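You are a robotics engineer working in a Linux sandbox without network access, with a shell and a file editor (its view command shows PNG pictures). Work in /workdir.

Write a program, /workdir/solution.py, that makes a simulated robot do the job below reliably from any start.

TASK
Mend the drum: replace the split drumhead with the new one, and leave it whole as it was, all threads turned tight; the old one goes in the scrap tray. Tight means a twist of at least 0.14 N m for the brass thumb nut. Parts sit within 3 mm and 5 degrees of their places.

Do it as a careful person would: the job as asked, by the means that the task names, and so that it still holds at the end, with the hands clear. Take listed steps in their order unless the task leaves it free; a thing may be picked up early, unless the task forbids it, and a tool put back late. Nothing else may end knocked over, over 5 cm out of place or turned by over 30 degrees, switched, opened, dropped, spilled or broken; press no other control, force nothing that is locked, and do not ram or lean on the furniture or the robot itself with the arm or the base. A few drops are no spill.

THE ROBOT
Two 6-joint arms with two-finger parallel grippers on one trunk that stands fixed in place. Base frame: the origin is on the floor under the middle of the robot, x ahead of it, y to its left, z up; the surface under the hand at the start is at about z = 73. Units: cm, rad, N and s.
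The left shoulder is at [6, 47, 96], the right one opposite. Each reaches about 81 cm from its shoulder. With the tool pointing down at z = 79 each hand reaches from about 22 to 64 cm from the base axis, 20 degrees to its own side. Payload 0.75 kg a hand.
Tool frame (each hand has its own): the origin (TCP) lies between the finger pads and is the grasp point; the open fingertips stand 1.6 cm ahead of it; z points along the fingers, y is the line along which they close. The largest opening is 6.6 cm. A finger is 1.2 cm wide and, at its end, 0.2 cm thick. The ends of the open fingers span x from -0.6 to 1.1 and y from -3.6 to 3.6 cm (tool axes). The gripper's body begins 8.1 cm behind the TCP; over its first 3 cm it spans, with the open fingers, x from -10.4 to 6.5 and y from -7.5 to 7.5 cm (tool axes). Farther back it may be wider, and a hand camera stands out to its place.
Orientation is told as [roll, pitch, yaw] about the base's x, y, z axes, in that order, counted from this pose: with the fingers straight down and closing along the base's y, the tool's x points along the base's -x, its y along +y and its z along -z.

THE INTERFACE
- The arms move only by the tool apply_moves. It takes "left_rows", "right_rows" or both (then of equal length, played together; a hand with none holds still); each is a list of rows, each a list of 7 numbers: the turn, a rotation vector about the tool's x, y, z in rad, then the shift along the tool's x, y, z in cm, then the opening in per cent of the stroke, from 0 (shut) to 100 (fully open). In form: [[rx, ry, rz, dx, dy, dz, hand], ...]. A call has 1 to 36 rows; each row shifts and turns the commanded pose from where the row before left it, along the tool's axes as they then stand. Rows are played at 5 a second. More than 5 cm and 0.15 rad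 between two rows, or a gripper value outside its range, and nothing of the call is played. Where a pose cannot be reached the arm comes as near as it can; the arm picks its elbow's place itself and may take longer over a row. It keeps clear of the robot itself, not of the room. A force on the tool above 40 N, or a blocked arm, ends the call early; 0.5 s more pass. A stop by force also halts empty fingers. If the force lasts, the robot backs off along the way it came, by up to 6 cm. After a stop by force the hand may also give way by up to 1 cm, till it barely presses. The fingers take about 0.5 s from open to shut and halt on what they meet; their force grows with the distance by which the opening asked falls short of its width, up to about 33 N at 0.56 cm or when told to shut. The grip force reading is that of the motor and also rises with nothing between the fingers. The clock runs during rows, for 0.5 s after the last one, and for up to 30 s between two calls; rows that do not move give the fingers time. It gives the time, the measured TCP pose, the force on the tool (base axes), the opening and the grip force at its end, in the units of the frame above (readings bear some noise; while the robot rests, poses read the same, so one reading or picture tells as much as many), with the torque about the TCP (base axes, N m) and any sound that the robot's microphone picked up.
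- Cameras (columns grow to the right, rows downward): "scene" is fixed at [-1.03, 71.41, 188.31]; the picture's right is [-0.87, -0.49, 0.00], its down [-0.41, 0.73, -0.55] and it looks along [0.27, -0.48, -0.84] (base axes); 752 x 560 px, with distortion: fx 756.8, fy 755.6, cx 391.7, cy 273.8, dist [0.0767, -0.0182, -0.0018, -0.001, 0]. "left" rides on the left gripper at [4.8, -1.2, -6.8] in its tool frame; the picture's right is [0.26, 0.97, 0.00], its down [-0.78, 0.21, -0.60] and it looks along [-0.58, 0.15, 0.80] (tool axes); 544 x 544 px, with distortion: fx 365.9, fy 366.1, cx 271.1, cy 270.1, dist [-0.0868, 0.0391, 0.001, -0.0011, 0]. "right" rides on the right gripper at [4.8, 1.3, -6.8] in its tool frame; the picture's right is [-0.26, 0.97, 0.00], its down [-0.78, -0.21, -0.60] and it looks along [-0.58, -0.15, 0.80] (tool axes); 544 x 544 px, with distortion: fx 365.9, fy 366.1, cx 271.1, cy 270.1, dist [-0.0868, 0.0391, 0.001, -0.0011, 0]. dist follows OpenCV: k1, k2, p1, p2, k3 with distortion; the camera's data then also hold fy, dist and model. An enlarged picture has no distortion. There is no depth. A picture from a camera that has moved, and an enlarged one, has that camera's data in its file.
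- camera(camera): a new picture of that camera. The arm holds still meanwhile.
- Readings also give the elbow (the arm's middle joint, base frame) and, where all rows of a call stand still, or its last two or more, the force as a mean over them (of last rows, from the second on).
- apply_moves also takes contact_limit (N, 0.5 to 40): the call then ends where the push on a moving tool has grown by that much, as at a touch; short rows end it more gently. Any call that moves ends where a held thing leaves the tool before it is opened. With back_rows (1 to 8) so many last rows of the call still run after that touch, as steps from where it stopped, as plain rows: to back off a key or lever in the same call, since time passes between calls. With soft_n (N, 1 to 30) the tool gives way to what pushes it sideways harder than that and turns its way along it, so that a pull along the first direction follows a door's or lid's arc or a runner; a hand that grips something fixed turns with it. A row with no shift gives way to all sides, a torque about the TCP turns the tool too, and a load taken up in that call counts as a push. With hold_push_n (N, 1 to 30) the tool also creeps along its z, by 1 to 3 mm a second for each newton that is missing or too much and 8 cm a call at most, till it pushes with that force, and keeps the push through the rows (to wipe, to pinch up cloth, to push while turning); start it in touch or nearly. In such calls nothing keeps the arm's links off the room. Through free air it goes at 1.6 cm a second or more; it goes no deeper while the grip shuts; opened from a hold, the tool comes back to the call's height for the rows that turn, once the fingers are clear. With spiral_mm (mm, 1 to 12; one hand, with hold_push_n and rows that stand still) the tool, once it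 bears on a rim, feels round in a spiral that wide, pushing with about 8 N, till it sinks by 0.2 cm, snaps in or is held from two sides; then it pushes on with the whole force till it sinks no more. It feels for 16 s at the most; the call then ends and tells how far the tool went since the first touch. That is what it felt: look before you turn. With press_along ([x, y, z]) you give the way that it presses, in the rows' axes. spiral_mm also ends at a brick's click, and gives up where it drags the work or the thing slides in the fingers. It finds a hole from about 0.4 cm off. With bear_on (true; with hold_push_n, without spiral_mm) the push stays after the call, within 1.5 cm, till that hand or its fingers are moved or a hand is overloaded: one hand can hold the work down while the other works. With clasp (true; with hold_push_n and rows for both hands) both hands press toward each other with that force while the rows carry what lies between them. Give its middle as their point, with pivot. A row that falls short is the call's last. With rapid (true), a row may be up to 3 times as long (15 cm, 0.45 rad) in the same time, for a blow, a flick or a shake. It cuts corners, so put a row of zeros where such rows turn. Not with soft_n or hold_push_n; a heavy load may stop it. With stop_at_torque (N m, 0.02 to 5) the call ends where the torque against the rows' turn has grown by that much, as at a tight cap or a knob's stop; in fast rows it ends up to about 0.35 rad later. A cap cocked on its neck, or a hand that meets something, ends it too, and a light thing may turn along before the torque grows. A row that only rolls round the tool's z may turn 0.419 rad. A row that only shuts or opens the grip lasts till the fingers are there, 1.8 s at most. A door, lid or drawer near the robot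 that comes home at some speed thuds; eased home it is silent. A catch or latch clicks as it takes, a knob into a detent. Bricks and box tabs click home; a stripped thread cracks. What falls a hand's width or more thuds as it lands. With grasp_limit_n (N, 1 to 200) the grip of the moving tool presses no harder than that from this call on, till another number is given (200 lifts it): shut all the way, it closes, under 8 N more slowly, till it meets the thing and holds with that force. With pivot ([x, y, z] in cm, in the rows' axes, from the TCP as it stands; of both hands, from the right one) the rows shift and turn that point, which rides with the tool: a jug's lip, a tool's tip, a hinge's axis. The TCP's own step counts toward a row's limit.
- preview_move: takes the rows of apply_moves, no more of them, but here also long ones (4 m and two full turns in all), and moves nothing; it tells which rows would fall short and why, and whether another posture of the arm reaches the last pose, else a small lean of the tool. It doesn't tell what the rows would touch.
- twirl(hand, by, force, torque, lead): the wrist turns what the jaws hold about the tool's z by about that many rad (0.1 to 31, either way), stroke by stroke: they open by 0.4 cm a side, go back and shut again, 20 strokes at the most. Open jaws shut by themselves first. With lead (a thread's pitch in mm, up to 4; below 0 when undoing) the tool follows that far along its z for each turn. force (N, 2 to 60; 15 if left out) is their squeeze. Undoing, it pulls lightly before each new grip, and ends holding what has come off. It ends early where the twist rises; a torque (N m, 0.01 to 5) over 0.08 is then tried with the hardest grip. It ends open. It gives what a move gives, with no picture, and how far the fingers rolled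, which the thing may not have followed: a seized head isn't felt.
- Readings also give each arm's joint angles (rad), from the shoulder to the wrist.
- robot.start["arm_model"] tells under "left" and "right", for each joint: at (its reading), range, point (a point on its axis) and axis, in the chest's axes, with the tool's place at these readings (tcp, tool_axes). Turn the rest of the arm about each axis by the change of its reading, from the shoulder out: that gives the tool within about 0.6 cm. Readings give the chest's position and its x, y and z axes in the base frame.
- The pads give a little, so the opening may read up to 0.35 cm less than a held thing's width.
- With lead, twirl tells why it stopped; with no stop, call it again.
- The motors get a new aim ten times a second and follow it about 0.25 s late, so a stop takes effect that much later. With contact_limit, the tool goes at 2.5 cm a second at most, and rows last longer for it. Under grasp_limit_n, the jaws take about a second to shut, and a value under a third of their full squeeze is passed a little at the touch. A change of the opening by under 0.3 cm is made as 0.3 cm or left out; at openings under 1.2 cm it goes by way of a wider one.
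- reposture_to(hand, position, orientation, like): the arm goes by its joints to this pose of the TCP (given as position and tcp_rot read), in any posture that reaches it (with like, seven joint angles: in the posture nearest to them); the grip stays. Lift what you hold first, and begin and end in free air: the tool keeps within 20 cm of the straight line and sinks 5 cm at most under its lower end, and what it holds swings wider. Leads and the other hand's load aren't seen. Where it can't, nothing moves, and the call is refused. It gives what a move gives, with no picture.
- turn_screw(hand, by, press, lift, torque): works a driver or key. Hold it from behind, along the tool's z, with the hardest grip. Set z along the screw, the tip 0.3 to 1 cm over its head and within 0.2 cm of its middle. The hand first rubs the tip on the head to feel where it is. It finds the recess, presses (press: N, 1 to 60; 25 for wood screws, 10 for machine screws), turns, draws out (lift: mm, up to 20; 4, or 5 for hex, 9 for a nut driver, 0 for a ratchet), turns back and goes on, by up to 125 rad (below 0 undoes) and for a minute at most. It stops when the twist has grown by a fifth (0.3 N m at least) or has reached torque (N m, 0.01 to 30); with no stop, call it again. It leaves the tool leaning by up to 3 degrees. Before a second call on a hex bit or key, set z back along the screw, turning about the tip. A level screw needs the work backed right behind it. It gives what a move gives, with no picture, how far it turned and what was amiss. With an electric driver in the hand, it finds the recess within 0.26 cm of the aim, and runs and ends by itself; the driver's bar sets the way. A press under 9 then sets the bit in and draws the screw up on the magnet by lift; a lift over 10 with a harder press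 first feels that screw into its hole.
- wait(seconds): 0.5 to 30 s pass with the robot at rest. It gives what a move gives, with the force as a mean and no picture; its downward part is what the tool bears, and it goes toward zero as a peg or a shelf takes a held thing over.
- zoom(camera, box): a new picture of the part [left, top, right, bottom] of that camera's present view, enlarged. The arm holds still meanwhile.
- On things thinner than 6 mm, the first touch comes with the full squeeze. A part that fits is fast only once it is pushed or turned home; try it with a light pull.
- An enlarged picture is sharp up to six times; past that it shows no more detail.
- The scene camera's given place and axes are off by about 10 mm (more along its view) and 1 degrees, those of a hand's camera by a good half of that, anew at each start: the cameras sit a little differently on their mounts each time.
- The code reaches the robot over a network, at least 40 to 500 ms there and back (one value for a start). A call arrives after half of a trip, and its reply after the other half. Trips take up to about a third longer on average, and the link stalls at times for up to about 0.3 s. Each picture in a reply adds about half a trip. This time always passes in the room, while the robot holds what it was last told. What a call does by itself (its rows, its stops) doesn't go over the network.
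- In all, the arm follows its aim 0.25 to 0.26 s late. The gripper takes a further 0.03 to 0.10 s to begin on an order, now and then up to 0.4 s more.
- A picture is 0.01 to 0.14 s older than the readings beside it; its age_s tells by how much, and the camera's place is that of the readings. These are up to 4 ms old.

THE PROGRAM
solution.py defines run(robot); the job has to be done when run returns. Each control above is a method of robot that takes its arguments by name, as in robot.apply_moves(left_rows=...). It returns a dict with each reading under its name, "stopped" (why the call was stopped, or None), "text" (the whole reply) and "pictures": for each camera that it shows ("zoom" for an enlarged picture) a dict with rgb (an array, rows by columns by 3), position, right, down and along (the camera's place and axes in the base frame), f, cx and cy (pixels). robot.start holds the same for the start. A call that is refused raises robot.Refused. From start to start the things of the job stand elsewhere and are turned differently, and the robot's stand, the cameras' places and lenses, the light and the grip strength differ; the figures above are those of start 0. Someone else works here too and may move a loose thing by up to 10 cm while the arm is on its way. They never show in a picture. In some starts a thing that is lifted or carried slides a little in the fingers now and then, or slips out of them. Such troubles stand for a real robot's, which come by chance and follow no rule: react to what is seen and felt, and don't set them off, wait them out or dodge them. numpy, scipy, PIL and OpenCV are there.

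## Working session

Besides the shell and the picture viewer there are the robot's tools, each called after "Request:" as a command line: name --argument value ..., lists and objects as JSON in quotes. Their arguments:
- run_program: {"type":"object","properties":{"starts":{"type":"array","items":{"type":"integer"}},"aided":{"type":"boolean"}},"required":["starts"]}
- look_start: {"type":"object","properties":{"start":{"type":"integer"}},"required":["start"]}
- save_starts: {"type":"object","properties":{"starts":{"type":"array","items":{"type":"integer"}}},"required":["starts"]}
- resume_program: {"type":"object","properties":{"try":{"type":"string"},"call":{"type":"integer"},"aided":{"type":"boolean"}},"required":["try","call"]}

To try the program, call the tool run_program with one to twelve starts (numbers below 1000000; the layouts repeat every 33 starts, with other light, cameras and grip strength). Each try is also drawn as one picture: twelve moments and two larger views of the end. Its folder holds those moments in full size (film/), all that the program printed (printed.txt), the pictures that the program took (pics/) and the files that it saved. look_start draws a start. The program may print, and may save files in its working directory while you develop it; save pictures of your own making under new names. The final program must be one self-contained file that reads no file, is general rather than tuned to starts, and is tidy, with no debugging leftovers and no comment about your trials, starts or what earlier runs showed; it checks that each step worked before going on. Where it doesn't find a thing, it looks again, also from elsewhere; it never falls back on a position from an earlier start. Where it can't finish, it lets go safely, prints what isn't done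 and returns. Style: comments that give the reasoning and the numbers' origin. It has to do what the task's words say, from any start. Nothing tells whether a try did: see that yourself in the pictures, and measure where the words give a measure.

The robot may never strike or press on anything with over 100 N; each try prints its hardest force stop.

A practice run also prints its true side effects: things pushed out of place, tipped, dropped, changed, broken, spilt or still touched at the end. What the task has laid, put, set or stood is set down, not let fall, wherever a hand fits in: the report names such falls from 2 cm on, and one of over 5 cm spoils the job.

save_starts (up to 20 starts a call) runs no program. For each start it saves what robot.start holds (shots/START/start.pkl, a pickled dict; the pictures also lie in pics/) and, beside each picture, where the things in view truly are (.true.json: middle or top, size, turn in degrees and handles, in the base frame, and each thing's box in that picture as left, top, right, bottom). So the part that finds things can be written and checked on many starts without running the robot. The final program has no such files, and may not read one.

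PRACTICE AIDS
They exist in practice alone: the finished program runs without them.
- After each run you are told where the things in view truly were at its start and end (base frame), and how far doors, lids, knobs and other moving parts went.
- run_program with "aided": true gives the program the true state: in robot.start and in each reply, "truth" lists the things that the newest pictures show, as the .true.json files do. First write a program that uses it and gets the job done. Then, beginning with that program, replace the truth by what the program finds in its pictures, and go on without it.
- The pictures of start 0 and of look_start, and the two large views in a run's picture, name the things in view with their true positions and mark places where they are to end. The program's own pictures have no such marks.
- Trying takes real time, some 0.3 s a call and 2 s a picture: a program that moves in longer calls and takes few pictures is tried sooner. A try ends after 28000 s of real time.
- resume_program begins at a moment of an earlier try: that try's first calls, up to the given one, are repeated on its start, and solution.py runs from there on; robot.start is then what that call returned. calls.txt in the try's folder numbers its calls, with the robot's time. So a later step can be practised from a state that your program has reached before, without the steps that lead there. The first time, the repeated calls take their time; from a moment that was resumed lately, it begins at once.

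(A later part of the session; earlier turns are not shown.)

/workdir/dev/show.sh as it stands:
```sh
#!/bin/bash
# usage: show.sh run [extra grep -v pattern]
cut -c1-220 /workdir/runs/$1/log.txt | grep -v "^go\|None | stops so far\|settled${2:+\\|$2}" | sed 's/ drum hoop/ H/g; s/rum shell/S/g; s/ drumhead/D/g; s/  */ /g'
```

Request:
run_program --starts '[14,15,17,19,20,21,25,26,27,28,30,32]' --aided true

```text
start 14: the program ran to its end; ended at 971 s after 545 calls; force stops 0; side effects: none; picture: runs/055_start14/film.png
truly, at the start (base frame, cm): blue drum shell middle [41.2, 4.6, 76.2], turned -67.0 degrees; drum hoop middle [41.2, 4.6, 79.0], turned -67.0 degrees; new drumhead middle [43.5, -24.0, 77.5], turned -91.0 degrees; brass thumb nut middle [49.6, -1.7, 79.5], turned -67.0 degrees; brass thumb nut middle [50.8, 8.6, 79.5], turned -67.0 degrees; brass thumb nut middle [42.5, 14.9, 79.5], turned -67.0 degrees; brass thumb nut middle [32.9, 10.8, 79.5], turned -67.0 degrees; brass thumb nut middle [31.7, 0.5, 79.5], turned -67.0 degrees; brass thumb nut middle [40.0, -5.8, 79.5], turned -67.0 degrees; split drumhead middle [41.2, 4.6, 78.0], turned -67.0 degrees; drum scrap top [44.4, 39.5, 73.4], turned -101.0 degrees; scrap tray middle [44.4, 39.5, 74.4], turned -101.0 degrees; drum leaflet middle [73.8, 17.0, 86.3], turned -79.0 degrees
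truly, at the end (base frame, cm): blue drum shell middle [41.2, 8.8, 76.2], turned 38.0 degrees; drum hoop middle [46.8, -52.9, 73.9], turned -42.0 degrees; new drumhead middle [41.2, 8.9, 78.0], turned -41.0 degrees; brass thumb nut middle [48.9, 68.1, 74.2], turned 74.0 degrees; brass thumb nut middle [55.0, 66.2, 74.2], turned 68.0 degrees; brass thumb nut middle [41.9, 24.0, 74.2], turned -121.0 degrees; brass thumb nut middle [34.9, 23.1, 74.2], turned -54.0 degrees; brass thumb nut middle [49.0, 22.9, 74.2], turned -163.0 degrees; brass thumb nut middle [36.3, -13.4, 74.2], turned -85.0 degrees; split drumhead middle [47.5, 38.2, 74.1], turned 127.0 degrees; drum scrap top [45.6, 39.5, 73.4], turned -100.0 degrees; scrap tray middle [45.6, 39.5, 74.4], turned -100.0 degrees; round wooden rest middle [43.5, -24.0, 75.5], turned -91.0 degrees
Stopped: there is no way for a hand to carry the hoop. Not done: put the hoop back; put the nuts back; tighten the nuts; put the drum back in its place; clear the hands.

start 15: the program ran to its end; ended at 1055 s after 629 calls; force stops 0; side effects: none; picture: runs/055_start15/film.png
truly, at the start (base frame, cm): blue drum shell middle [43.8, -17.1, 76.2], turned -120.0 degrees; drum hoop middle [43.8, -17.1, 79.0], turned -120.0 degrees; new drumhead middle [42.5, -49.0, 77.5], turned -80.0 degrees; brass thumb nut middle [43.8, -27.5, 79.5], turned -120.0 degrees; brass thumb nut middle [52.8, -22.3, 79.5], turned -120.0 degrees; brass thumb nut middle [52.8, -11.9, 79.5], turned -120.0 degrees; brass thumb nut middle [43.7, -6.7, 79.5], turned -120.0 degrees; brass thumb nut middle [34.8, -11.9, 79.5], turned -120.0 degrees; brass thumb nut middle [34.8, -22.3, 79.5], turned -120.0 degrees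; split drumhead middle [43.8, -17.1, 78.0], turned -120.0 degrees; drum scrap top [37.9, 14.1, 73.4], turned -97.0 degrees; scrap tray middle [37.9, 14.1, 74.4], turned -97.0 degrees
truly, at the end (base frame, cm): blue drum shell middle [45.9, -27.5, 76.2], turned -66.0 degrees; drum hoop middle [52.8, -68.4, 73.9], turned -117.0 degrees; new drumhead middle [27.4, -43.0, 75.2], turned 115.0 degrees; brass thumb nut middle [48.7, -35.8, 74.2], turned -84.0 degrees; brass thumb nut middle [58.6, -47.6, 74.2], turned 140.0 degrees; brass thumb nut middle [55.7, -42.8, 74.2], turned -65.0 degrees; brass thumb nut middle [29.6, -4.0, 74.2], turned 64.0 degrees; brass thumb nut middle [29.7, -29.8, 74.2], turned -79.0 degrees; split drumhead middle [37.8, 15.8, 74.1], turned 100.0 degrees; drum scrap top [37.9, 14.1, 73.4], turned -97.0 degrees; round wooden rest middle [42.4, -49.1, 75.5], turned -80.0 degrees
Stopped: the drum cannot be watched by the free hand. Not done: seat the new head; put the hoop back; put the nuts back; tighten the nuts; put the drum back in its place; clear the hands.

start 17: the program ran to its end; ended at 1419 s after 718 calls; force stops 5, the hardest at 46 N; side effects: none; picture: runs/055_start17/film.png
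truly, at the start (base frame, cm): blue drum shell middle [41.4, -4.1, 76.2], turned -67.0 degrees; drum hoop middle [41.4, -4.1, 79.0], turned -67.0 degrees; new drumhead middle [43.2, -28.9, 77.5], turned -94.0 degrees; brass thumb nut middle [49.7, -10.3, 79.5], turned -67.0 degrees; brass thumb nut middle [51.0, 0.0, 79.5], turned -67.0 degrees; brass thumb nut middle [42.7, 6.2, 79.5], turned -67.0 degrees; brass thumb nut middle [33.1, 2.2, 79.5], turned -67.0 degrees; brass thumb nut middle [31.8, -8.1, 79.5], turned -67.0 degrees; brass thumb nut middle [40.1, -14.4, 79.5], turned -67.0 degrees; split drumhead middle [41.4, -4.1, 78.0], turned -67.0 degrees; drum scrap top [33.5, 33.3, 73.4], turned -96.0 degrees; scrap tray middle [33.5, 33.3, 74.4], turned -96.0 degrees
truly, at the end (base frame, cm): blue drum shell middle [38.0, -1.3, 76.2], turned 93.0 degrees; drum hoop middle [38.0, -1.4, 78.9], turned 93.0 degrees; new drumhead middle [38.0, -1.4, 78.0], turned -167.0 degrees; brass thumb nut middle [28.6, -29.0, 74.2], turned -111.0 degrees; brass thumb nut middle [55.7, -31.0, 74.2], turned 156.0 degrees; brass thumb nut middle [42.8, 15.0, 74.2], turned -137.0 degrees; brass thumb nut middle [43.7, -10.0, 80.0], turned -72.0 degrees; brass thumb nut middle [28.9, -19.0, 74.2], turned -37.0 degrees; brass thumb nut middle [30.6, -24.0, 74.2], turned -97.0 degrees; split drumhead middle [33.3, 31.1, 74.1], turned -95.0 degrees; drum scrap top [33.5, 33.3, 73.4], turned -96.0 degrees; scrap tray middle [33.5, 33.3, 74.4], turned -96.0 degrees; round wooden rest middle [43.2, -28.9, 75.5], turned -94.0 degrees
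Stopped: the drum is not to be seen. Not done: put the nuts back; tighten the nuts; put the drum back in its place; clear the hands.

start 19: the program ran to its end; ended at 1366 s after 715 calls; force stops 0; side effects: none; picture: runs/055_start19/film.png
truly, at the start (base frame, cm): blue drum shell middle [43.0, -1.8, 76.2], turned -95.0 degrees; drum hoop middle [43.0, -1.8, 79.0], turned -95.0 degrees; new drumhead middle [39.8, -29.3, 77.5], turned -69.0 degrees; brass thumb nut middle [47.4, -11.2, 79.5], turned -95.0 degrees; brass thumb nut middle [53.3, -2.6, 79.5], turned -95.0 degrees; brass thumb nut middle [48.8, 6.7, 79.5], turned -95.0 degrees; brass thumb nut middle [38.5, 7.6, 79.5], turned -94.0 degrees; brass thumb nut middle [32.6, -1.0, 79.5], turned -94.0 degrees; brass thumb nut middle [37.1, -10.4, 79.5], turned -94.0 degrees; split drumhead middle [43.0, -1.8, 78.0], turned -95.0 degrees; drum scrap top [46.3, 30.4, 73.4], turned -114.0 degrees; scrap tray middle [46.3, 30.4, 74.4], turned -114.0 degrees
truly, at the end (base frame, cm): blue drum shell middle [28.5, 8.6, 76.2], turned -52.0 degrees; drum hoop middle [28.5, 8.5, 78.9], turned -52.0 degrees; new drumhead middle [28.5, 8.6, 78.0], turned 125.0 degrees; brass thumb nut middle [53.7, -24.6, 74.2], turned 76.0 degrees; brass thumb nut middle [50.1, -20.7, 74.2], turned 157.0 degrees; brass thumb nut middle [27.1, 18.9, 79.6], turned 45.0 degrees; brass thumb nut middle [28.7, -23.0, 74.2], turned 110.0 degrees; brass thumb nut middle [29.9, -1.7, 80.1], turned -58.0 degrees; split drumhead middle [47.8, 31.1, 74.1], turned -109.0 degrees; drum scrap top [46.3, 30.4, 73.4], turned -114.0 degrees; round wooden rest middle [39.8, -29.3, 75.5], turned -69.0 degrees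; scrap tray middle [46.3, 30.4, 74.4], turned -114.0 degrees
Stopped: the drum is not to be seen. Not done: put the nuts back; tighten the nuts; put the drum back in its place; clear the hands.

start 20: the program ran to its end; ended at 818 s after 430 calls; force stops 0; side effects: none; picture: runs/055_start20/film.png
truly, at the start (base frame, cm): blue drum shell middle [41.6, 0.8, 76.2], turned -78.0 degrees; drum hoop middle [41.6, 0.8, 79.0], turned -78.0 degrees; new drumhead middle [42.5, -27.2, 77.5], turned -76.0 degrees; brass thumb nut middle [48.5, -6.9, 79.5], turned -78.0 degrees; brass thumb nut middle [51.7, 2.9, 79.5], turned -78.0 degrees; brass thumb nut middle [44.8, 10.7, 79.5], turned -78.0 degrees; brass thumb nut middle [34.6, 8.6, 79.5], turned -78.0 degrees; brass thumb nut middle [31.4, -1.3, 79.5], turned -78.0 degrees; brass thumb nut middle [38.3, -9.1, 79.5], turned -78.0 degrees; split drumhead middle [41.6, 0.8, 78.0], turned -78.0 degrees; drum scrap top [41.7, 34.9, 73.4], turned -94.0 degrees; drum leaflet middle [67.9, -13.0, 86.3], turned -87.0 degrees; scrap tray middle [41.7, 34.9, 74.4], turned -94.0 degrees
truly, at the end (base frame, cm): blue drum shell middle [41.4, 0.6, 76.2], turned -151.0 degrees; drum hoop middle [41.4, 0.6, 79.0], turned -151.0 degrees; new drumhead middle [42.5, -27.2, 77.5], turned -76.0 degrees; brass thumb nut middle [28.8, -20.2, 74.2], turned 50.0 degrees; brass thumb nut middle [46.4, -8.5, 79.5], turned -151.0 degrees; brass thumb nut middle [47.8, 18.8, 74.2], turned -151.0 degrees; brass thumb nut middle [29.9, 15.8, 74.2], turned -92.0 degrees; brass thumb nut middle [28.8, -14.1, 74.2], turned -80.0 degrees; brass thumb nut middle [33.8, -17.3, 74.2], turned -87.0 degrees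; split drumhead middle [41.4, 0.6, 78.0], turned -151.0 degrees; drum scrap top [41.7, 34.9, 73.4], turned -94.0 degrees; scrap tray middle [41.7, 34.9, 74.4], turned -94.0 degrees; round wooden rest middle [42.5, -27.2, 75.5], turned -76.0 degrees
Stopped: a nut does not come off. Not done: take the nuts off; make room for the hands; lift the hoop off; lay the split head in the scrap tray; seat the new head; put the hoop back; put the nuts back; tighten the nuts; put the drum back in its place; clear the hands.

start 21: the program ran to its end; ended at 800 s after 507 calls; force stops 0; side effects: none; picture: runs/055_start21/film.png
truly, at the start (base frame, cm): blue drum shell middle [39.3, -3.3, 76.2], turned -76.0 degrees; drum hoop middle [39.3, -3.3, 79.0], turned -76.0 degrees; new drumhead middle [37.2, -35.5, 77.5], turned -126.0 degrees; brass thumb nut middle [46.4, -10.9, 79.5], turned -76.0 degrees; brass thumb nut middle [49.4, -0.9, 79.5], turned -76.0 degrees; brass thumb nut middle [42.2, 6.7, 79.5], turned -76.0 degrees; brass thumb nut middle [32.1, 4.2, 79.5], turned -76.0 degrees; brass thumb nut middle [29.2, -5.8, 79.5], turned -76.0 degrees; brass thumb nut middle [36.3, -13.3, 79.5], turned -76.0 degrees; split drumhead middle [39.3, -3.3, 78.0], turned -76.0 degrees; drum scrap top [35.8, 27.8, 73.4], turned -101.0 degrees; scrap tray middle [35.8, 27.8, 74.4], turned -101.0 degrees; drum leaflet middle [71.8, -7.8, 86.3], turned -94.0 degrees
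truly, at the end (base frame, cm): blue drum shell middle [36.7, -8.2, 76.2], turned -99.0 degrees; drum hoop middle [47.9, -58.3, 73.9], turned -169.0 degrees; new drumhead middle [37.2, -35.5, 77.5], turned -126.0 degrees; brass thumb nut middle [50.7, -19.5, 74.2], turned -40.0 degrees; brass thumb nut middle [47.9, -24.0, 74.2], turned -105.0 degrees; brass thumb nut middle [49.4, 17.3, 74.2], turned -105.0 degrees; brass thumb nut middle [29.4, 12.9, 74.2], turned -145.0 degrees; brass thumb nut middle [29.6, -19.8, 74.2], turned -45.0 degrees; brass thumb nut middle [34.5, -21.7, 74.2], turned -95.0 degrees; split drumhead middle [38.9, -4.5, 79.6], turned -94.0 degrees; drum scrap top [35.8, 27.8, 73.4], turned -101.0 degrees; round wooden rest middle [37.2, -35.5, 75.5], turned -126.0 degrees; scrap tray middle [35.8, 27.8, 74.4], turned -101.0 degrees
Stopped: the old head is not to be seen. Not done: lay the split head in the scrap tray; seat the new head; put the hoop back; put the nuts back; tighten the nuts; put the drum back in its place; clear the hands.

start 25: the program ran to its end; ended at 989 s after 498 calls; force stops 0; side effects: none; picture: runs/055_start25/film.png
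truly, at the start (base frame, cm): blue drum shell middle [37.5, -2.5, 76.2], turned -129.0 degrees; drum hoop middle [37.5, -2.5, 79.0], turned -129.0 degrees; new drumhead middle [37.1, -33.5, 77.5], turned -121.0 degrees; brass thumb nut middle [35.9, -12.8, 79.5], turned -129.0 degrees; brass thumb nut middle [45.6, -9.0, 79.5], turned -129.0 degrees; brass thumb nut middle [47.2, 1.3, 79.5], turned -129.0 degrees; brass thumb nut middle [39.1, 7.8, 79.5], turned -129.0 degrees; brass thumb nut middle [29.4, 4.0, 79.5], turned -129.0 degrees; brass thumb nut middle [27.8, -6.3, 79.5], turned -129.0 degrees; split drumhead middle [37.5, -2.5, 78.0], turned -129.0 degrees; drum scrap top [38.6, 35.0, 73.4], turned -93.0 degrees; scrap tray middle [38.6, 35.0, 74.4], turned -93.0 degrees; drum leaflet middle [71.1, -1.7, 86.3], turned -107.0 degrees
truly, at the end (base frame, cm): blue drum shell middle [35.9, -1.2, 76.2], turned -89.0 degrees; drum hoop middle [47.2, -58.3, 73.9], turned -162.0 degrees; new drumhead middle [37.1, -33.5, 77.5], turned -121.0 degrees; brass thumb nut middle [32.8, -21.3, 74.2], turned -152.0 degrees; brass thumb nut middle [47.8, -23.3, 74.2], turned -136.0 degrees; brass thumb nut middle [46.3, 15.7, 74.2], turned 101.0 degrees; brass thumb nut middle [38.3, 16.7, 74.2], turned 142.0 degrees; brass thumb nut middle [28.2, 14.6, 74.2], turned -170.0 degrees; brass thumb nut middle [42.6, -21.4, 74.2], turned -115.0 degrees; split drumhead middle [36.2, -3.1, 78.8], turned -92.0 degrees; drum scrap top [38.6, 35.0, 73.4], turned -93.0 degrees; scrap tray middle [38.6, 35.0, 74.4], turned -93.0 degrees
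Stopped: the old head is not to be seen. Not done: lay the split head in the scrap tray; seat the new head; put the hoop back; put the nuts back; tighten the nuts; put the drum back in its place; clear the hands.

start 26: the program ran to its end; ended at 840 s after 484 calls; force stops 0; side effects: drum head split on the floor; drum head split was dropped, not set down; picture: runs/055_start26/film.png
truly, at the start (base frame, cm): blue drum shell middle [51.1, -12.4, 76.2], turned -122.0 degrees; drum hoop middle [51.1, -12.4, 79.0], turned -122.0 degrees; new drumhead middle [47.7, -47.9, 77.5], turned -112.0 degrees; brass thumb nut middle [50.8, -22.8, 79.5], turned -122.0 degrees; brass thumb nut middle [59.9, -17.9, 79.5], turned -122.0 degrees; brass thumb nut middle [60.3, -7.5, 79.5], turned -122.0 degrees; brass thumb nut middle [51.5, -2.0, 79.5], turned -122.0 degrees; brass thumb nut middle [42.3, -6.9, 79.5], turned -122.0 degrees; brass thumb nut middle [41.9, -17.3, 79.5], turned -122.0 degrees; split drumhead middle [51.1, -12.4, 78.0], turned -122.0 degrees; drum scrap top [51.7, 20.1, 73.4], turned -116.0 degrees; scrap tray middle [51.7, 20.1, 74.4], turned -116.0 degrees
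truly, at the end (base frame, cm): blue drum shell middle [46.6, -17.8, 76.2], turned 124.0 degrees; drum hoop middle [46.0, -69.7, 73.9], turned 59.0 degrees; new drumhead middle [47.7, -47.9, 77.5], turned -112.0 degrees; brass thumb nut middle [51.2, -32.7, 74.2], turned -135.0 degrees; brass thumb nut middle [37.5, -34.6, 74.2], turned 64.0 degrees; brass thumb nut middle [45.0, -34.8, 74.2], turned 107.0 degrees; brass thumb nut middle [57.1, -33.6, 74.2], turned 149.0 degrees; brass thumb nut middle [41.3, -30.6, 74.2], turned -142.0 degrees; brass thumb nut middle [37.2, -26.7, 74.2], turned -133.0 degrees; drum scrap top [51.7, 20.1, 73.4], turned -116.0 degrees
Stopped: the old head is not to be seen. Not done: lay the split head in the scrap tray; seat the new head; put the hoop back; put the nuts back; tighten the nuts; put the drum back in its place; clear the hands.

start 27: the program ran to its end; ended at 1230 s after 640 calls; force stops 0; side effects: none; picture: runs/055_start27/film.png
truly, at the start (base frame, cm): blue drum shell middle [39.2, -8.3, 76.2], turned -114.0 degrees; drum hoop middle [39.2, -8.3, 79.0], turned -114.0 degrees; new drumhead middle [43.2, -36.2, 77.5], turned -92.0 degrees; brass thumb nut middle [40.3, -18.6, 79.5], turned -114.0 degrees; brass thumb nut middle [48.7, -12.5, 79.5], turned -114.0 degrees; brass thumb nut middle [47.6, -2.2, 79.5], turned -114.0 degrees; brass thumb nut middle [38.1, 2.1, 79.5], turned -114.0 degrees; brass thumb nut middle [29.7, -4.0, 79.5], turned -114.0 degrees; brass thumb nut middle [30.8, -14.4, 79.5], turned -114.0 degrees; split drumhead middle [39.2, -8.3, 78.0], turned -114.0 degrees; drum scrap top [39.3, 23.1, 73.4], turned -78.0 degrees; scrap tray middle [39.3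, 23.1, 74.4], turned -78.0 degrees; drum leaflet middle [69.4, -6.4, 86.3], turned -95.0 degrees
truly, at the end (base frame, cm): blue drum shell middle [49.2, -16.4, 76.2], turned -22.0 degrees; drum hoop middle [49.1, -16.4, 78.9], turned -22.0 degrees; new drumhead middle [49.1, -16.4, 78.0], turned 23.0 degrees; brass thumb nut middle [49.2, -33.4, 74.1], turned 137.0 degrees; brass thumb nut middle [30.8, -35.2, 74.2], turned -152.0 degrees; brass thumb nut middle [42.8, -8.2, 80.0], turned 12.0 degrees; brass thumb nut middle [55.0, 26.6, 74.2], turned -129.0 degrees; brass thumb nut middle [28.4, -30.1, 74.2], turned 81.0 degrees; brass thumb nut middle [33.3, -29.0, 74.2], turned -145.0 degrees; split drumhead middle [39.5, 21.4, 74.1], turned -80.0 degrees; drum scrap top [39.3, 23.1, 73.4], turned -78.0 degrees; round wooden rest middle [43.3, -36.3, 75.5], turned -93.0 degrees; scrap tray middle [39.3, 23.1, 74.4], turned -78.0 degrees
Stopped: a stray nut could not be stood up. Not done: put the nuts back; tighten the nuts; put the drum back in its place; clear the hands.

start 28: the program ran to its end; ended at 873 s after 529 calls; force stops 0; side effects: none; picture: runs/055_start28/film.png
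truly, at the start (base frame, cm): blue drum shell middle [47.5, -7.2, 76.2], turned -94.0 degrees; drum hoop middle [47.5, -7.2, 79.0], turned -94.0 degrees; new drumhead middle [36.4, -33.8, 77.5], turned -86.0 degrees; brass thumb nut middle [52.0, -16.5, 79.5], turned -94.0 degrees; brass thumb nut middle [57.8, -7.9, 79.5], turned -94.0 degrees; brass thumb nut middle [53.3, 1.4, 79.5], turned -94.0 degrees; brass thumb nut middle [42.9, 2.2, 79.5], turned -94.0 degrees; brass thumb nut middle [37.1, -6.5, 79.5], turned -94.0 degrees; brass thumb nut middle [41.6, -15.8, 79.5], turned -94.0 degrees; split drumhead middle [47.5, -7.2, 78.0], turned -94.0 degrees; drum scrap top [44.4, 23.4, 73.4], turned -62.0 degrees; scrap tray middle [44.4, 23.4, 74.4], turned -62.0 degrees; drum leaflet middle [74.1, -7.7, 86.3], turned -83.0 degrees
truly, at the end (base frame, cm): blue drum shell middle [44.1, -3.7, 76.2], turned 12.0 degrees; drum hoop middle [47.3, -59.3, 73.9], turned -53.0 degrees; new drumhead middle [36.4, -33.8, 77.5], turned -86.0 degrees; brass thumb nut middle [54.2, -27.3, 74.2], turned -45.0 degrees; brass thumb nut middle [31.4, 33.7, 74.2], turned -56.0 degrees; brass thumb nut middle [31.0, 11.1, 74.2], turned -8.0 degrees; brass thumb nut middle [50.1, -32.2, 74.2], turned -85.0 degrees; brass thumb nut middle [48.0, -27.1, 74.2], turned -92.0 degrees; brass thumb nut middle [33.1, -21.2, 74.2], turned -117.0 degrees; split drumhead middle [47.8, 5.1, 78.7], turned 19.0 degrees; drum scrap top [44.4, 23.4, 73.4], turned -62.0 degrees; scrap tray middle [44.4, 23.4, 74.4], turned -62.0 degrees
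Stopped: the old head is not to be seen. Not done: lay the split head in the scrap tray; seat the new head; put the hoop back; put the nuts back; tighten the nuts; put the drum back in its place; clear the hands.

start 30: the program ran to its end; ended at 1604 s after 944 calls; force stops 0; side effects: none; picture: runs/055_start30/film.png
truly, at the start (base frame, cm): blue drum shell middle [50.6, -10.1, 76.2], turned -128.0 degrees; drum hoop middle [50.6, -10.1, 79.0], turned -128.0 degrees; new drumhead middle [44.0, -43.4, 77.5], turned -105.0 degrees; brass thumb nut middle [49.2, -20.4, 79.5], turned -128.0 degrees; brass thumb nut middle [58.8, -16.5, 79.5], turned -128.0 degrees; brass thumb nut middle [60.3, -6.2, 79.5], turned -128.0 degrees; brass thumb nut middle [52.1, 0.2, 79.5], turned -128.0 degrees; brass thumb nut middle [42.5, -3.7, 79.5], turned -128.0 degrees; brass thumb nut middle [41.0, -14.0, 79.5], turned -128.0 degrees; split drumhead middle [50.6, -10.1, 78.0], turned -128.0 degrees; drum scrap top [50.0, 20.5, 73.4], turned -74.0 degrees; scrap tray middle [50.0, 20.5, 74.4], turned -74.0 degrees
truly, at the end (base frame, cm): blue drum shell middle [48.3, -4.3, 76.2], turned -7.0 degrees; drum hoop middle [48.3, -4.2, 78.9], turned -8.0 degrees; new drumhead middle [48.3, -4.2, 78.0], turned -179.0 degrees; brass thumb nut middle [57.9, -0.3, 79.6], turned 138.0 degrees; brass thumb nut middle [31.2, -7.8, 74.2], turned -1.0 degrees; brass thumb nut middle [65.3, -31.6, 74.1], turned 2.0 degrees; brass thumb nut middle [38.6, -8.3, 79.5], turned -131.0 degrees; brass thumb nut middle [46.9, -14.6, 80.1], turned -75.0 degrees; brass thumb nut middle [37.2, -31.9, 74.1], turned -170.0 degrees; split drumhead middle [52.4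, 20.6, 74.1], turned 126.0 degrees; drum scrap top [50.0, 20.5, 73.4], turned -74.0 degrees; round wooden rest middle [44.0, -43.5, 75.5], turned -105.0 degrees
Stopped: the drum is not to be seen. Not done: put the nuts back; tighten the nuts; put the drum back in its place; clear the hands.

start 32: the program ran to its end; ended at 967 s after 610 calls; force stops 0; side effects: none; picture: runs/055_start32/film.png
truly, at the start (base frame, cm): blue drum shell middle [46.1, -2.7, 76.2], turned -125.0 degrees; drum hoop middle [46.1, -2.7, 79.0], turned -125.0 degrees; new drumhead middle [39.3, -30.9, 77.5], turned -103.0 degrees; brass thumb nut middle [45.2, -13.0, 79.5], turned -125.0 degrees; brass thumb nut middle [54.6, -8.6, 79.5], turned -125.0 degrees; brass thumb nut middle [55.5, 1.7, 79.5], turned -125.0 degrees; brass thumb nut middle [47.0, 7.7, 79.5], turned -125.0 degrees; brass thumb nut middle [37.6, 3.3, 79.5], turned -125.0 degrees; brass thumb nut middle [36.7, -7.0, 79.5], turned -125.0 degrees; split drumhead middle [46.1, -2.7, 78.0], turned -125.0 degrees; drum scrap top [44.7, 32.7, 73.4], turned -110.0 degrees; scrap tray middle [44.7, 32.7, 74.4], turned -110.0 degrees
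truly, at the end (base frame, cm): blue drum shell middle [32.3, 13.8, 76.2], turned -110.0 degrees; drum hoop middle [32.2, 13.7, 78.9], turned -110.0 degrees; new drumhead middle [32.2, 13.7, 78.0], turned 130.0 degrees; brass thumb nut middle [48.3, -21.6, 74.2], turned -114.0 degrees; brass thumb nut middle [42.0, 10.3, 80.0], turned -169.0 degrees; brass thumb nut middle [34.3, -17.5, 74.2], turned -27.0 degrees; brass thumb nut middle [30.6, 3.3, 74.1], turned -58.0 degrees; brass thumb nut middle [30.3, -13.6, 74.2], turned -140.0 degrees; split drumhead middle [33.4, 41.8, 74.1], turned 58.0 degrees; scrap tray middle [31.4, 42.4, 74.4], turned -145.0 degrees; round wooden rest middle [39.3, -30.9, 75.5], turned -103.0 degrees
Stopped: the drum is not to be seen. Not done: put the nuts back; tighten the nuts; put the drum back in its place; clear the hands.
```

```bash
cd /workdir && for s in 14 15 17 19 21 25 26 27 28 30 32; do echo "== $s"; dev/show.sh 055_start$s "close\|held\|locate\|spot\|set down" | awk '/######## lay the split/{p=1} /######## seat the new/{p=0} p' | sed 's/array//g; s/new D \[[^;]*;//g' | grep -v "^####\|checkpoint" | cut -c1-190; done
```

```text
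== 14
old head left 1 -1.7098394040666272 0.581004204021747
edge 2.12 [ 0.203 0.146 0.127 -0.003 0.001 0.001] D [43.5, -24.0, 77.5] y-91.0 t0 ; D [41.9, 6.8, 78.0] y22.0 t0 ; S [41.8, 6.8, 76.2] y22.0 t0
raised 1.33 [ 0.097 -0.078 -0.138 0.002 0.001 0.006] D [43.5, -24.0, 77.5] y-91.0 t0 ; D [41.8, 5.9, 80.1] y21.0 t18 ; S [41.8, 6.8, 76.2] y22.0 t0
lifted 0.67 D [43.5, -24.0, 77.5] y-91.0 t0 ; D [41.8, 5.5, 81.5] y21.0 t23 ; S [41.8, 6.8, 76.2] y22.0 t0 ; oden rest [43.5, -24.0, 75.5] y-91.0 t0
centre 0.13947800582223763 [41.749 5.418 79.474] D [43.5, -24.0, 77.5] y-91.0 t0 ; S [41.8, 6.8, 76.2] y22.0 t0
[97] shell 0.9080459770114943 87 [41.872 6.785 73.056] [-0.069 -0.998 0. ]
push right 0.0 1.7721890730636933 [ 0.308 -0.489 -0.05 0. 0.001 0.007] D [43.5, -24.0, 77.5] y-91.0 t0 ; S [42.0, 7.3, 76.2] y23.0 t0
centre 0.007654113267484109 [41.987 7.358 78.647] D [43.5, -24.0, 77.5] y-91.0 t0 ; S [42.0, 7.3, 76.2] y23.0 t0
old head left 1 -1.7089009467831289 0.5807409455701208
edge 2.29 [ 0.178 0.184 0.198 -0.003 0.003 0.011] D [43.5, -24.0, 77.5] y-91.0 t0 ; D [42.0, 7.4, 78.0] y23.0 t0 ; S [42.0, 7.3, 76.2] y23.0 t0
raised 1.37 [-0.088 -0.383 0.127 0.015 -0.001 -0.004] D [43.5, -24.0, 77.5] y-91.0 t0 ; D [41.8, 6.3, 80.0] y24.0 t16 ; S [41.8, 6.7, 77.9] y23.0 t14
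lifted 0.68 D [43.5, -24.0, 77.5] y-91.0 t0 ; D [41.0, 6.7, 82.1] y15.0 t33 ; S [41.0, 9.3, 76.2] y38.0 t0 ; oden rest [43.5, -24.0, 75.5] y-91.0 t0
[102] tray from hand 0.0 0 [-0.15 -1.2 0. 0. 0. -0.054]
in tray 0.67 D [48.2, 38.1, 77.8] y132.0 t27
old head lies 0.001885004807901518 -7.785488298351569 D [47.5, 38.2, 74.1] y127.0 t0 ; crap tray [45.6, 39.5, 74.4] y-100.0 t0
== 15
old head right 1 -0.9537222685238339 1.9452289869137238
edge 2.13 [ 0.07 0.134 -0.066 0.002 0.006 0.001] D [42.5, -49.0, 77.5] y-80.0 t0 ; D [45.9, -27.5, 78.0] y-66.0 t0 ; S [45.9, -27.5, 76.2] y-66.0 t0
raised 1.33 [-0.082 -0.069 0.017 -0.003 -0. -0.002] D [42.5, -49.0, 77.5] y-80.0 t0 ; D [46.6, -28.5, 80.5] y-65.0 t16 ; S [45.9, -27.5, 76.2] y-66.0 t0
lifted 1.33 D [42.5, -49.0, 77.5] y-80.0 t0 ; D [46.7, -28.4, 84.0] y-65.0 t16 ; S [45.9, -27.5, 76.2] y-66.0 t0
[114] tray from hand 0.14 51 [-0.212 0.675 0.006 0. 0. 0.059]
in tray 1.36 D [37.9, 15.8, 77.8] y99.0 t27
old head lies 0.004127308273311247 -9.37542858437762 D [37.8, 15.8, 74.1] y100.0 t0 ; crap tray [37.9, 14.1, 74.4] y-97.0 t0
== 17
old head left 1 -2.061564527998937 -1.5713856905865642
edge 1.93 [ 0.157 0.335 -0.18 -0.008 -0.007 0.006] D [43.2, -28.9, 77.5] y-94.0 t0 ; D [39.3, -6.8, 78.2] y-125.0 t1 ; S [39.3, -6.7, 76.2] y-124.0 t0
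raised 0.63 [-0.074 -1.038 0.019 0.003 0.001 -0.001] D [43.2, -28.9, 77.5] y-94.0 t0 ; D [38.9, -7.9, 79.8] y-123.0 t16 ; S [39.3, -6.7, 76.2] y-124.0 t0
lifted 0.63 D [43.2, -28.9, 77.5] y-94.0 t0 ; D [38.9, -7.9, 79.8] y-123.0 t16 ; S [39.3, -6.7, 76.2] y-124.0 t0
centre 0.11323386511964685 [39.138 -7.847 79.466] D [43.2, -28.9, 77.5] y-94.0 t0 ; S [39.3, -6.7, 76.2] y-124.0 t0
[98] shell 0.8405797101449275 69 [39.651 -6.85 73. ] [-0.293 -0.956 0. ]
push right 0.0 1.5034342738445314 [ 0.007 -0.507 -0.142 0.005 -0.006 0.003] D [43.2, -28.9, 77.5] y-94.0 t0 ; S [39.5, -6.3, 76.2] y-123.0 t0
centre 0.00974393402489011 [39.827 -6.21 78.628] D [43.2, -28.9, 77.5] y-94.0 t0 ; S [39.5, -6.3, 76.2] y-123.0 t0
old head left 1 -2.049020096327504 -1.5708783809303795
edge 1.99 [ 0.245 0.27 -0.188 0.002 0.008 0.003] D [43.2, -28.9, 77.5] y-94.0 t0 ; D [39.4, -6.4, 78.1] y-122.0 t1 ; S [39.5, -6.3, 76.2] y-123.0 t0
raised 0.0 [-0.269 -0.697 0.274 0.003 -0.006 -0.012] D [43.2, -28.9, 77.5] y-94.0 t0 ; D [38.6, -8.2, 78.8] y-118.0 t9 ; S [39.5, -6.3, 76.2] y-123.0 t0
lifted 0.0 D [43.2, -28.9, 77.5] y-94.0 t0 ; D [38.6, -8.2, 78.8] y-118.0 t9 ; S [39.5, -6.3, 76.2] y-123.0 t0
centre 0.14284166599187675 [38.844 -8.258 79.491] D [43.2, -28.9, 77.5] y-94.0 t0 ; S [39.5, -6.3, 76.2] y-123.0 t0
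[104] shell 0.8548387096774194 62 [39.641 -6.273 73. ] [-0.32 -0.947 0. ]
push right 0.0 2.536161603411079 [ 0.265 -0.246 0.109 -0.002 0.007 0.005] D [43.2, -28.9, 77.5] y-94.0 t0 ; S [39.7, -5.6, 76.2] y-123.0 t0
centre 0.09630966402484024 [39.829 -6.306 79.367] D [43.2, -28.9, 77.5] y-94.0 t0 ; S [39.7, -5.6, 76.2] y-123.0 t0
[106] shell 0.8676470588235294 68 [39.939 -5.621 73. ] [-0.104 -0.995 0. ]
push right 0.0 1.0926962161111398 [ 0.109 -0.509 -0.01 0.001 0.005 0.01 ] D [43.2, -28.9, 77.5] y-94.0 t0 ; S [39.8, -5.3, 76.2] y-122.0 t0
centre 0.009556263037893373 [40.033 -5.161 78.628] D [43.2, -28.9, 77.5] y-94.0 t0 ; S [39.8, -5.3, 76.2] y-122.0 t0
old head left 1 -2.039155864583863 -1.5709091500247456
edge 2.13 [ 0.127 0.007 -0.047 -0. -0.006 -0.002] D [43.2, -28.9, 77.5] y-94.0 t0 ; D [39.8, -5.2, 78.0] y-119.0 t0 ; S [39.8, -5.3, 76.2] y-122.0 t0
raised 1.36 [ 0.007 -0.553 -0.12 0.001 0.008 -0.007] D [43.2, -28.9, 77.5] y-94.0 t0 ; D [39.5, -6.2, 79.9] y-118.0 t17 ; S [39.8, -5.2, 76.2] y-122.0 t0
lifted 1.29 D [43.2, -28.9, 77.5] y-94.0 t0 ; D [39.2, -6.2, 83.3] y-118.0 t20 ; S [39.8, -5.2, 76.2] y-122.0 t0
[111] tray from hand 0.0 0 [-1.2 -1.2 0. 0. 0. -0.09]
in tray 1.19 D [33.3, 31.1, 77.7] y-95.0 t26
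old head lies 0.0030858595824366465 -8.699639949818506 D [33.3, 31.1, 74.1] y-95.0 t0 ; crap tray [33.5, 33.3, 74.4] y-96.0 t0
== 19
old head left -1 -1.3822899718714177 0.35231565502221485
edge 1.98 [-0.111 -0.064 0.057 0.001 -0.004 0.005] D [39.8, -29.3, 77.5] y-69.0 t0 ; D [42.4, -3.1, 78.0] y154.0 t0 ; S [42.3, -3.0, 76.2] y155.0 t0
raised 0.64 [ 0.017 1.16 0.004 -0.005 0.003 -0.004] D [39.8, -29.3, 77.5] y-69.0 t0 ; D [42.6, -4.3, 80.0] y156.0 t15 ; S [42.3, -3.0, 76.2] y155.0 t0
lifted 0.64 D [39.8, -29.3, 77.5] y-69.0 t0 ; D [42.6, -4.3, 80.0] y156.0 t15 ; S [42.3, -3.0, 76.2] y155.0 t0
centre 0.12787194606397811 [42.643 -4.599 79.476] D [39.8, -29.3, 77.5] y-69.0 t0 ; S [42.3, -3.0, 76.2] y155.0 t0
[98] shell 0.8701298701298701 77 [42.569 -3.271 73. ] [ 0.087 -0.996 0. ]
push right 0.0 1.7289100229463115 [ 0.398 -0.371 -0.155 0.005 0.001 0.004] D [39.8, -29.3, 77.5] y-69.0 t0 ; S [42.4, -2.9, 76.2] y155.0 t0
centre 0.010609093673892591 [42.61 -2.986 78.622] D [39.8, -29.3, 77.5] y-69.0 t0 ; S [42.4, -2.9, 76.2] y155.0 t0
old head left 1 -1.3989596548182872 0.3527193924739052
edge 2.29 [ 0.086 0.213 0.124 -0.008 0.001 0.009] D [39.8, -29.3, 77.5] y-69.0 t0 ; D [42.3, -2.7, 78.0] y152.0 t0 ; S [42.4, -2.9, 76.2] y155.0 t0
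raised 1.34 [ 0.004 -0.375 -0.042 0.006 -0.002 -0.014] D [39.8, -29.3, 77.5] y-69.0 t0 ; D [42.6, -3.6, 80.1] y155.0 t16 ; S [42.3, -2.7, 76.2] y156.0 t0
lifted 1.34 D [39.8, -29.3, 77.5] y-69.0 t0 ; D [42.5, -3.7, 83.7] y154.0 t16 ; S [42.3, -2.7, 76.2] y156.0 t0
[103] tray from hand 1.0 8 [-0.41 -1.201 0.001 -0. -0. 0.002]
in tray 1.36 D [48.1, 31.0, 77.8] y-103.0 t27
old head lies 0.000449207065917562 -9.72789013278379 D [47.8, 31.1, 74.1] y-109.0 t0 ; crap tray [46.3, 30.4, 74.4] y-114.0 t0
== 21
old head left -1 -1.9534811241497512 -1.415882999364505
edge 2.07 [-0.426 -0.089 0.038 0.004 -0.01 0.002] D [37.2, -35.5, 77.5] y-126.0 t0 ; D [36.8, -8.4, 78.0] y-100.0 t0 ; S [36.8, -8.3, 76.2] y-100.0 t0
raised 1.34 [ 0.249 0.561 0.012 -0.008 0.001 -0.009] D [37.2, -35.5, 77.5] y-126.0 t0 ; D [36.1, -9.2, 79.9] y-96.0 t17 ; S [36.7, -8.2, 76.2] y-99.0 t0
lifted 1.3 D [37.2, -35.5, 77.5] y-126.0 t0 ; D [36.2, -9.4, 83.6] y-96.0 t17 ; S [36.7, -8.2, 76.2] y-99.0 t0 ; oden rest [37.2, -35.5, 75.5] y-126.0 t0
[100] tray from hand 0.0 0 [-1.2 -1.2 0. 0. 0. -0.09]
== 25
old head left 1 -1.4644818576993923 -1.2835522906361967
edge 2.11 [ 0.062 0.245 0.048 -0.001 0.007 0.006] D [37.1, -33.5, 77.5] y-121.0 t0 ; D [36.0, -1.3, 78.1] y-90.0 t1 ; S [36.0, -1.3, 76.2] y-89.0 t0
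raised 1.33 [-0.02 -0.134 -0.067 0.004 -0.001 -0.002] D [37.1, -33.5, 77.5] y-121.0 t0 ; D [36.1, -2.3, 80.1] y-89.0 t18 ; S [35.9, -1.2, 76.2] y-89.0 t0
lifted 1.05 D [37.1, -33.5, 77.5] y-121.0 t0 ; D [35.9, -2.1, 82.7] y-90.0 t26 ; S [35.9, -1.2, 76.2] y-89.0 t0 ; oden rest [37.1, -33.5, 75.5] y-121.0 t0
[103] tray from hand 0.0 0 [-1.2 -1.2 0. 0. 0. -0.09]
== 26
old head left 1 -0.8721592753382815 0.33246106123711605
edge 2.12 [ 0.061 0.216 0.031 -0.007 -0.002 -0.005] D [47.7, -47.9, 77.5] y-112.0 t0 ; D [46.7, -17.9, 78.0] y124.0 t0 ; S [46.7, -17.9, 76.2] y124.0 t0
raised 1.35 [ 0.062 -0.971 0.056 0.018 0.005 0.002] D [47.7, -47.9, 77.5] y-112.0 t0 ; D [47.3, -18.7, 79.6] y124.0 t15 ; S [46.7, -17.9, 76.2] y124.0 t0
lifted 0.0 D [47.7, -47.9, 77.5] y-112.0 t0 ; D [48.0, -19.1, 78.8] y126.0 t8 ; S [46.7, -17.9, 76.2] y124.0 t0
centre 0.13508594466622276 [ 48.04 -19.417 79.389] D [47.7, -47.9, 77.5] y-112.0 t0 ; S [46.7, -17.9, 76.2] y124.0 t0
[97] shell 0.8932038834951457 103 [ 46.685 -18.207 73.211] [ 0.708 -0.706 0. ]
push right 0.0 2.213157540265783 [ 0.508 0.255 0.278 -0.005 -0.003 0.014] D [47.7, -47.9, 77.5] y-112.0 t0 ; S [46.6, -17.7, 76.2] y124.0 t0
centre 0.012269093848999173 [ 46.465 -17.92 78.632] D [47.7, -47.9, 77.5] y-112.0 t0 ; S [46.6, -17.7, 76.2] y124.0 t0
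old head left -1 -1.1908521011530302 0.3303964819675672
edge 2.3 [ 0.079 -0.136 0.133 0.005 -0.003 0.004] D [47.7, -47.9, 77.5] y-112.0 t0 ; D [46.5, -17.7, 78.0] y125.0 t0 ; S [46.6, -17.8, 76.2] y124.0 t0
raised 1.4 [-0.021 0.884 0.056 -0.014 0.007 -0.01 ] D [47.7, -47.9, 77.5] y-112.0 t0 ; D [47.0, -18.7, 79.7] y125.0 t15 ; S [46.6, -17.8, 76.2] y124.0 t0
lifted 1.3 D [47.7, -47.9, 77.5] y-112.0 t0 ; D [46.9, -18.6, 82.8] y126.0 t23 ; S [46.6, -17.8, 76.2] y124.0 t0
[102] tray from hand 1.0 41 [-0.007 0.101 -0.12 -0.001 -0.001 0.001]
== 27
old head left 1 -2.005892458651237 -1.5197573963700477
edge 2.18 [ 0.122 0.047 0.099 -0.001 0.002 0.005] D [43.2, -36.2, 77.5] y-92.0 t0 ; D [35.1, -14.3, 78.0] y-110.0 t0 ; S [35.1, -14.2, 76.2] y-110.0 t0
raised 1.33 [ 0.085 -0.611 0.232 0.007 -0.002 -0.007] D [43.2, -36.2, 77.5] y-92.0 t0 ; D [34.6, -15.3, 79.9] y-109.0 t17 ; S [35.1, -14.3, 76.2] y-110.0 t0
lifted 1.33 D [43.2, -36.2, 77.5] y-92.0 t0 ; D [34.5, -15.1, 83.9] y-109.0 t17 ; S [35.1, -14.3, 76.2] y-110.0 t0
[104] tray from hand 0.0 0 [-1.2 -1.2 0. 0. 0. -0.09]
in tray 1.36 D [39.6, 21.1, 77.8] y-81.0 t27
old head lies 0.005489944379709388 -9.329210371583734 D [39.5, 21.4, 74.1] y-80.0 t0 ; crap tray [39.3, 23.1, 74.4] y-78.0 t0
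== 28
old head left 1 -1.7919532334021178 -1.375148716838685
edge 2.13 [ 0.119 0.193 0.069 -0.009 -0.005 -0.004] D [36.4, -33.8, 77.5] y-86.0 t0 ; D [44.1, -4.3, 78.0] y12.0 t0 ; S [44.1, -4.3, 76.2] y11.0 t0
raised 1.34 [-0.163 -0.647 -0.01 0.007 -0.001 -0.007] D [36.4, -33.8, 77.5] y-86.0 t0 ; D [43.7, -5.1, 79.8] y12.0 t16 ; S [44.1, -4.2, 76.2] y11.0 t0
lifted 0.0 D [36.4, -33.8, 77.5] y-86.0 t0 ; D [44.0, -5.7, 78.8] y15.0 t8 ; S [44.1, -4.2, 76.2] y11.0 t0
centre 0.13018993667776751 [43.993 -5.444 79.468] D [36.4, -33.8, 77.5] y-86.0 t0 ; S [44.1, -4.2, 76.2] y11.0 t0
[104] shell 0.9139784946236559 93 [44.048 -3.868 73. ] [ 0.024 -1. 0. ]
push right 0.0 1.9738509165103686 [ 0.32 -0.437 -0.166 0.006 0.003 0.007] D [36.4, -33.8, 77.5] y-86.0 t0 ; S [44.2, -3.8, 76.2] y12.0 t0
centre 0.010906340837454 [44.256 -3.635 78.616] D [36.4, -33.8, 77.5] y-86.0 t0 ; S [44.2, -3.8, 76.2] y12.0 t0
old head left 1 -1.7724744180963845 -1.3756504646029206
edge 2.16 [ 0.005 0.134 0.083 -0.005 -0.005 0.004] D [36.4, -33.8, 77.5] y-86.0 t0 ; D [44.2, -3.9, 78.0] y16.0 t0 ; S [44.2, -3.8, 76.2] y12.0 t0
raised 1.37 [-0.317 -0.901 0.064 0.007 -0.006 -0.007] D [36.4, -33.8, 77.5] y-86.0 t0 ; D [43.8, -4.8, 79.7] y16.0 t15 ; S [44.1, -3.7, 76.2] y12.0 t0
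lifted 1.29 D [36.4, -33.8, 77.5] y-86.0 t0 ; D [44.1, -4.8, 83.4] y16.0 t21 ; S [44.1, -3.7, 76.2] y12.0 t0
[109] tray from hand 0.0 0 [-1.2 -1.2 0. 0. 0. -0.09]
== 30
old head left 1 -0.34733236577339177 -1.455201500263612
edge 2.18 [-0.117 0.332 0.106 -0.005 -0.004 -0.01 ] D [44.0, -43.4, 77.5] y-105.0 t0 ; D [48.6, -12.6, 78.0] y95.0 t0 ; S [48.6, -12.6, 76.2] y94.0 t0
raised 1.35 [ 0.097 -0.629 0.105 0.011 0.005 0.005] D [44.0, -43.4, 77.5] y-105.0 t0 ; D [49.5, -13.0, 79.8] y92.0 t16 ; S [48.6, -12.6, 76.2] y94.0 t0
lifted 0.0 D [44.0, -43.4, 77.5] y-105.0 t0 ; D [50.3, -13.0, 78.8] y94.0 t8 ; S [48.6, -12.6, 76.2] y94.0 t0 ; oden rest [44.0, -43.4, 75.5] y-105.0 t0
centre 0.14001008892330657 [ 51.096 -13.149 79.368] D [44.0, -43.4, 77.5] y-105.0 t0 ; S [48.6, -12.6, 76.2] y94.0 t0
[103] shell 0.8734177215189873 79 [ 49.303 -12.777 73.12 ] [ 0.982 -0.187 0. ]
push right 0.3 2.230915513793581 [ 0.742 0.369 -0.112 0.002 0.011 0.014] D [44.0, -43.4, 77.5] y-105.0 t0 ; S [48.3, -12.5, 76.2] y94.0 t0
centre 0.0075150163518961305 [ 48.75 -12.892 78.576] D [44.0, -43.4, 77.5] y-105.0 t0 ; S [48.3, -12.5, 76.2] y94.0 t0
old head left 1 -0.46061185961912043 -1.4544935784237936
edge 2.3 [-0.057 0.305 0.131 -0.008 -0.003 -0.004] D [44.0, -43.4, 77.5] y-105.0 t0 ; D [48.2, -12.6, 78.0] y92.0 t0 ; S [48.3, -12.6, 76.2] y94.0 t0
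raised 1.41 [ 0.082 -1.299 -0.019 0.018 -0.001 0.006] D [44.0, -43.4, 77.5] y-105.0 t0 ; D [49.0, -12.9, 79.6] y91.0 t13 ; S [48.8, -12.8, 77.8] y93.0 t13
lifted 0.0 D [44.0, -43.4, 77.5] y-105.0 t0 ; D [49.2, -12.7, 78.8] y88.0 t8 ; S [47.7, -12.1, 76.2] y92.0 t0 ; oden rest [44.0, -43.4, 75.5] y-105.0 t0
centre 0.13778562905551936 [ 49.946 -12.972 79.351] D [44.0, -43.4, 77.5] y-105.0 t0 ; S [47.7, -12.1, 76.2] y92.0 t0
[109] shell 0.8974358974358975 78 [ 48.384 -12.308 73.09 ] [ 0.932 -0.362 0. ]
push right 0.15 2.0963679152659047 [ 0.605 0.292 -0.423 0.003 0.01 0.007] D [44.0, -43.4, 77.5] y-105.0 t0 ; S [47.6, -12.1, 76.2] y92.0 t0
centre 0.007609714522368138 [ 48.044 -12.38 78.571] D [44.0, -43.4, 77.5] y-105.0 t0 ; S [47.6, -12.1, 76.2] y92.0 t0
old head left 1 -0.4921157988204077 -1.4546774799681168
edge 2.25 [-0.254 0.279 0.066 -0.005 -0.004 0.002] D [44.0, -43.4, 77.5] y-105.0 t0 ; D [47.5, -12.1, 78.0] y86.0 t0 ; S [47.6, -12.1, 76.2] y92.0 t0
raised 1.35 [ 0.126 -0.612 -0.047 0.004 0.001 -0.002] D [44.0, -43.4, 77.5] y-105.0 t0 ; D [48.4, -12.5, 79.8] y84.0 t16 ; S [47.7, -12.2, 76.2] y93.0 t0
lifted 0.0 D [44.0, -43.4, 77.5] y-105.0 t0 ; D [49.5, -13.1, 78.8] y85.0 t9 ; S [47.6, -12.2, 76.2] y93.0 t0 ; oden rest [44.0, -43.4, 75.5] y-105.0 t0
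centre 0.14928119890681443 [ 50.299 -13.319 79.357] D [44.0, -43.4, 77.5] y-105.0 t0 ; S [47.6, -12.2, 76.2] y93.0 t0
[115] shell 0.8875 80 [ 48.379 -12.461 73.122] [ 0.936 -0.352 0. ]
push right 0.15 2.499505575697287 [0.686 0.436 0.285 0.003 0.001 0.016] D [44.0, -43.4, 77.5] y-105.0 t0 ; S [47.3, -12.1, 76.2] y93.0 t0
centre 0.009299924419819958 [ 47.732 -12.551 78.562] D [44.0, -43.4, 77.5] y-105.0 t0 ; S [47.3, -12.1, 76.2] y93.0 t0
old head left -1 -0.4806907295841465 0.27742638014206045
edge 2.25 [ 0.166 -0.196 0.075 0.002 0.003 -0.005] D [44.0, -43.4, 77.5] y-105.0 t0 ; D [47.2, -12.2, 78.0] y84.0 t0 ; S [47.3, -12.2, 76.2] y93.0 t0
raised 1.38 [-0.087 0.978 0.074 -0.016 -0.001 0.005] D [44.0, -43.4, 77.5] y-105.0 t0 ; D [48.2, -12.5, 79.8] y83.0 t14 ; S [47.9, -12.5, 77.5] y93.0 t10
lifted 0.65 D [44.0, -43.4, 77.5] y-105.0 t0 ; D [48.6, -12.6, 82.6] y81.0 t29 ; S [47.5, -12.0, 76.2] y93.0 t0
[120] tray from hand 1.0 46 [-0.359 -1.199 -0.002 0. 0. -0.019]
in tray 0.63 D [52.8, 20.7, 77.7] y124.0 t26
old head lies 0.00870688755536039 -8.769558660844524 D [52.4, 20.6, 74.1] y126.0 t0 ; crap tray [50.0, 20.5, 74.4] y-74.0 t0
== 32
old head left 1 -0.3413865814263004 0.4513478967122802
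edge 2.27 [-0.102 0.106 0.12 -0. -0.002 0.004] D [39.3, -30.9, 77.5] y-103.0 t0 ; D [48.8, 4.1, 78.0] y46.0 t0 ; S [48.9, 4.0, 76.2] y46.0 t0
raised 1.34 [ 0.076 -0.108 0.166 0.003 0.007 -0.006] D [39.3, -30.9, 77.5] y-103.0 t0 ; D [50.1, 3.9, 80.2] y48.0 t17 ; S [48.8, 4.2, 76.2] y46.0 t0
lifted 1.34 D [39.3, -30.9, 77.5] y-103.0 t0 ; D [49.8, 3.9, 83.6] y47.0 t17 ; S [48.8, 4.2, 76.2] y46.0 t0 ; oden rest [39.3, -30.9, 75.5] y-103.0 t0
[102] tray from hand 0.86 14 [-0.364 -0.756 -0.002 0.001 0. 0.039]
in tray 1.37 D [46.4, 33.7, 77.8] y94.0 t27
old head lies 0.0021896862082695996 -9.571309022408643 D [46.2, 33.7, 74.1] y93.0 t0 ; crap tray [44.7, 32.7, 74.4] y-110.0 t0
```

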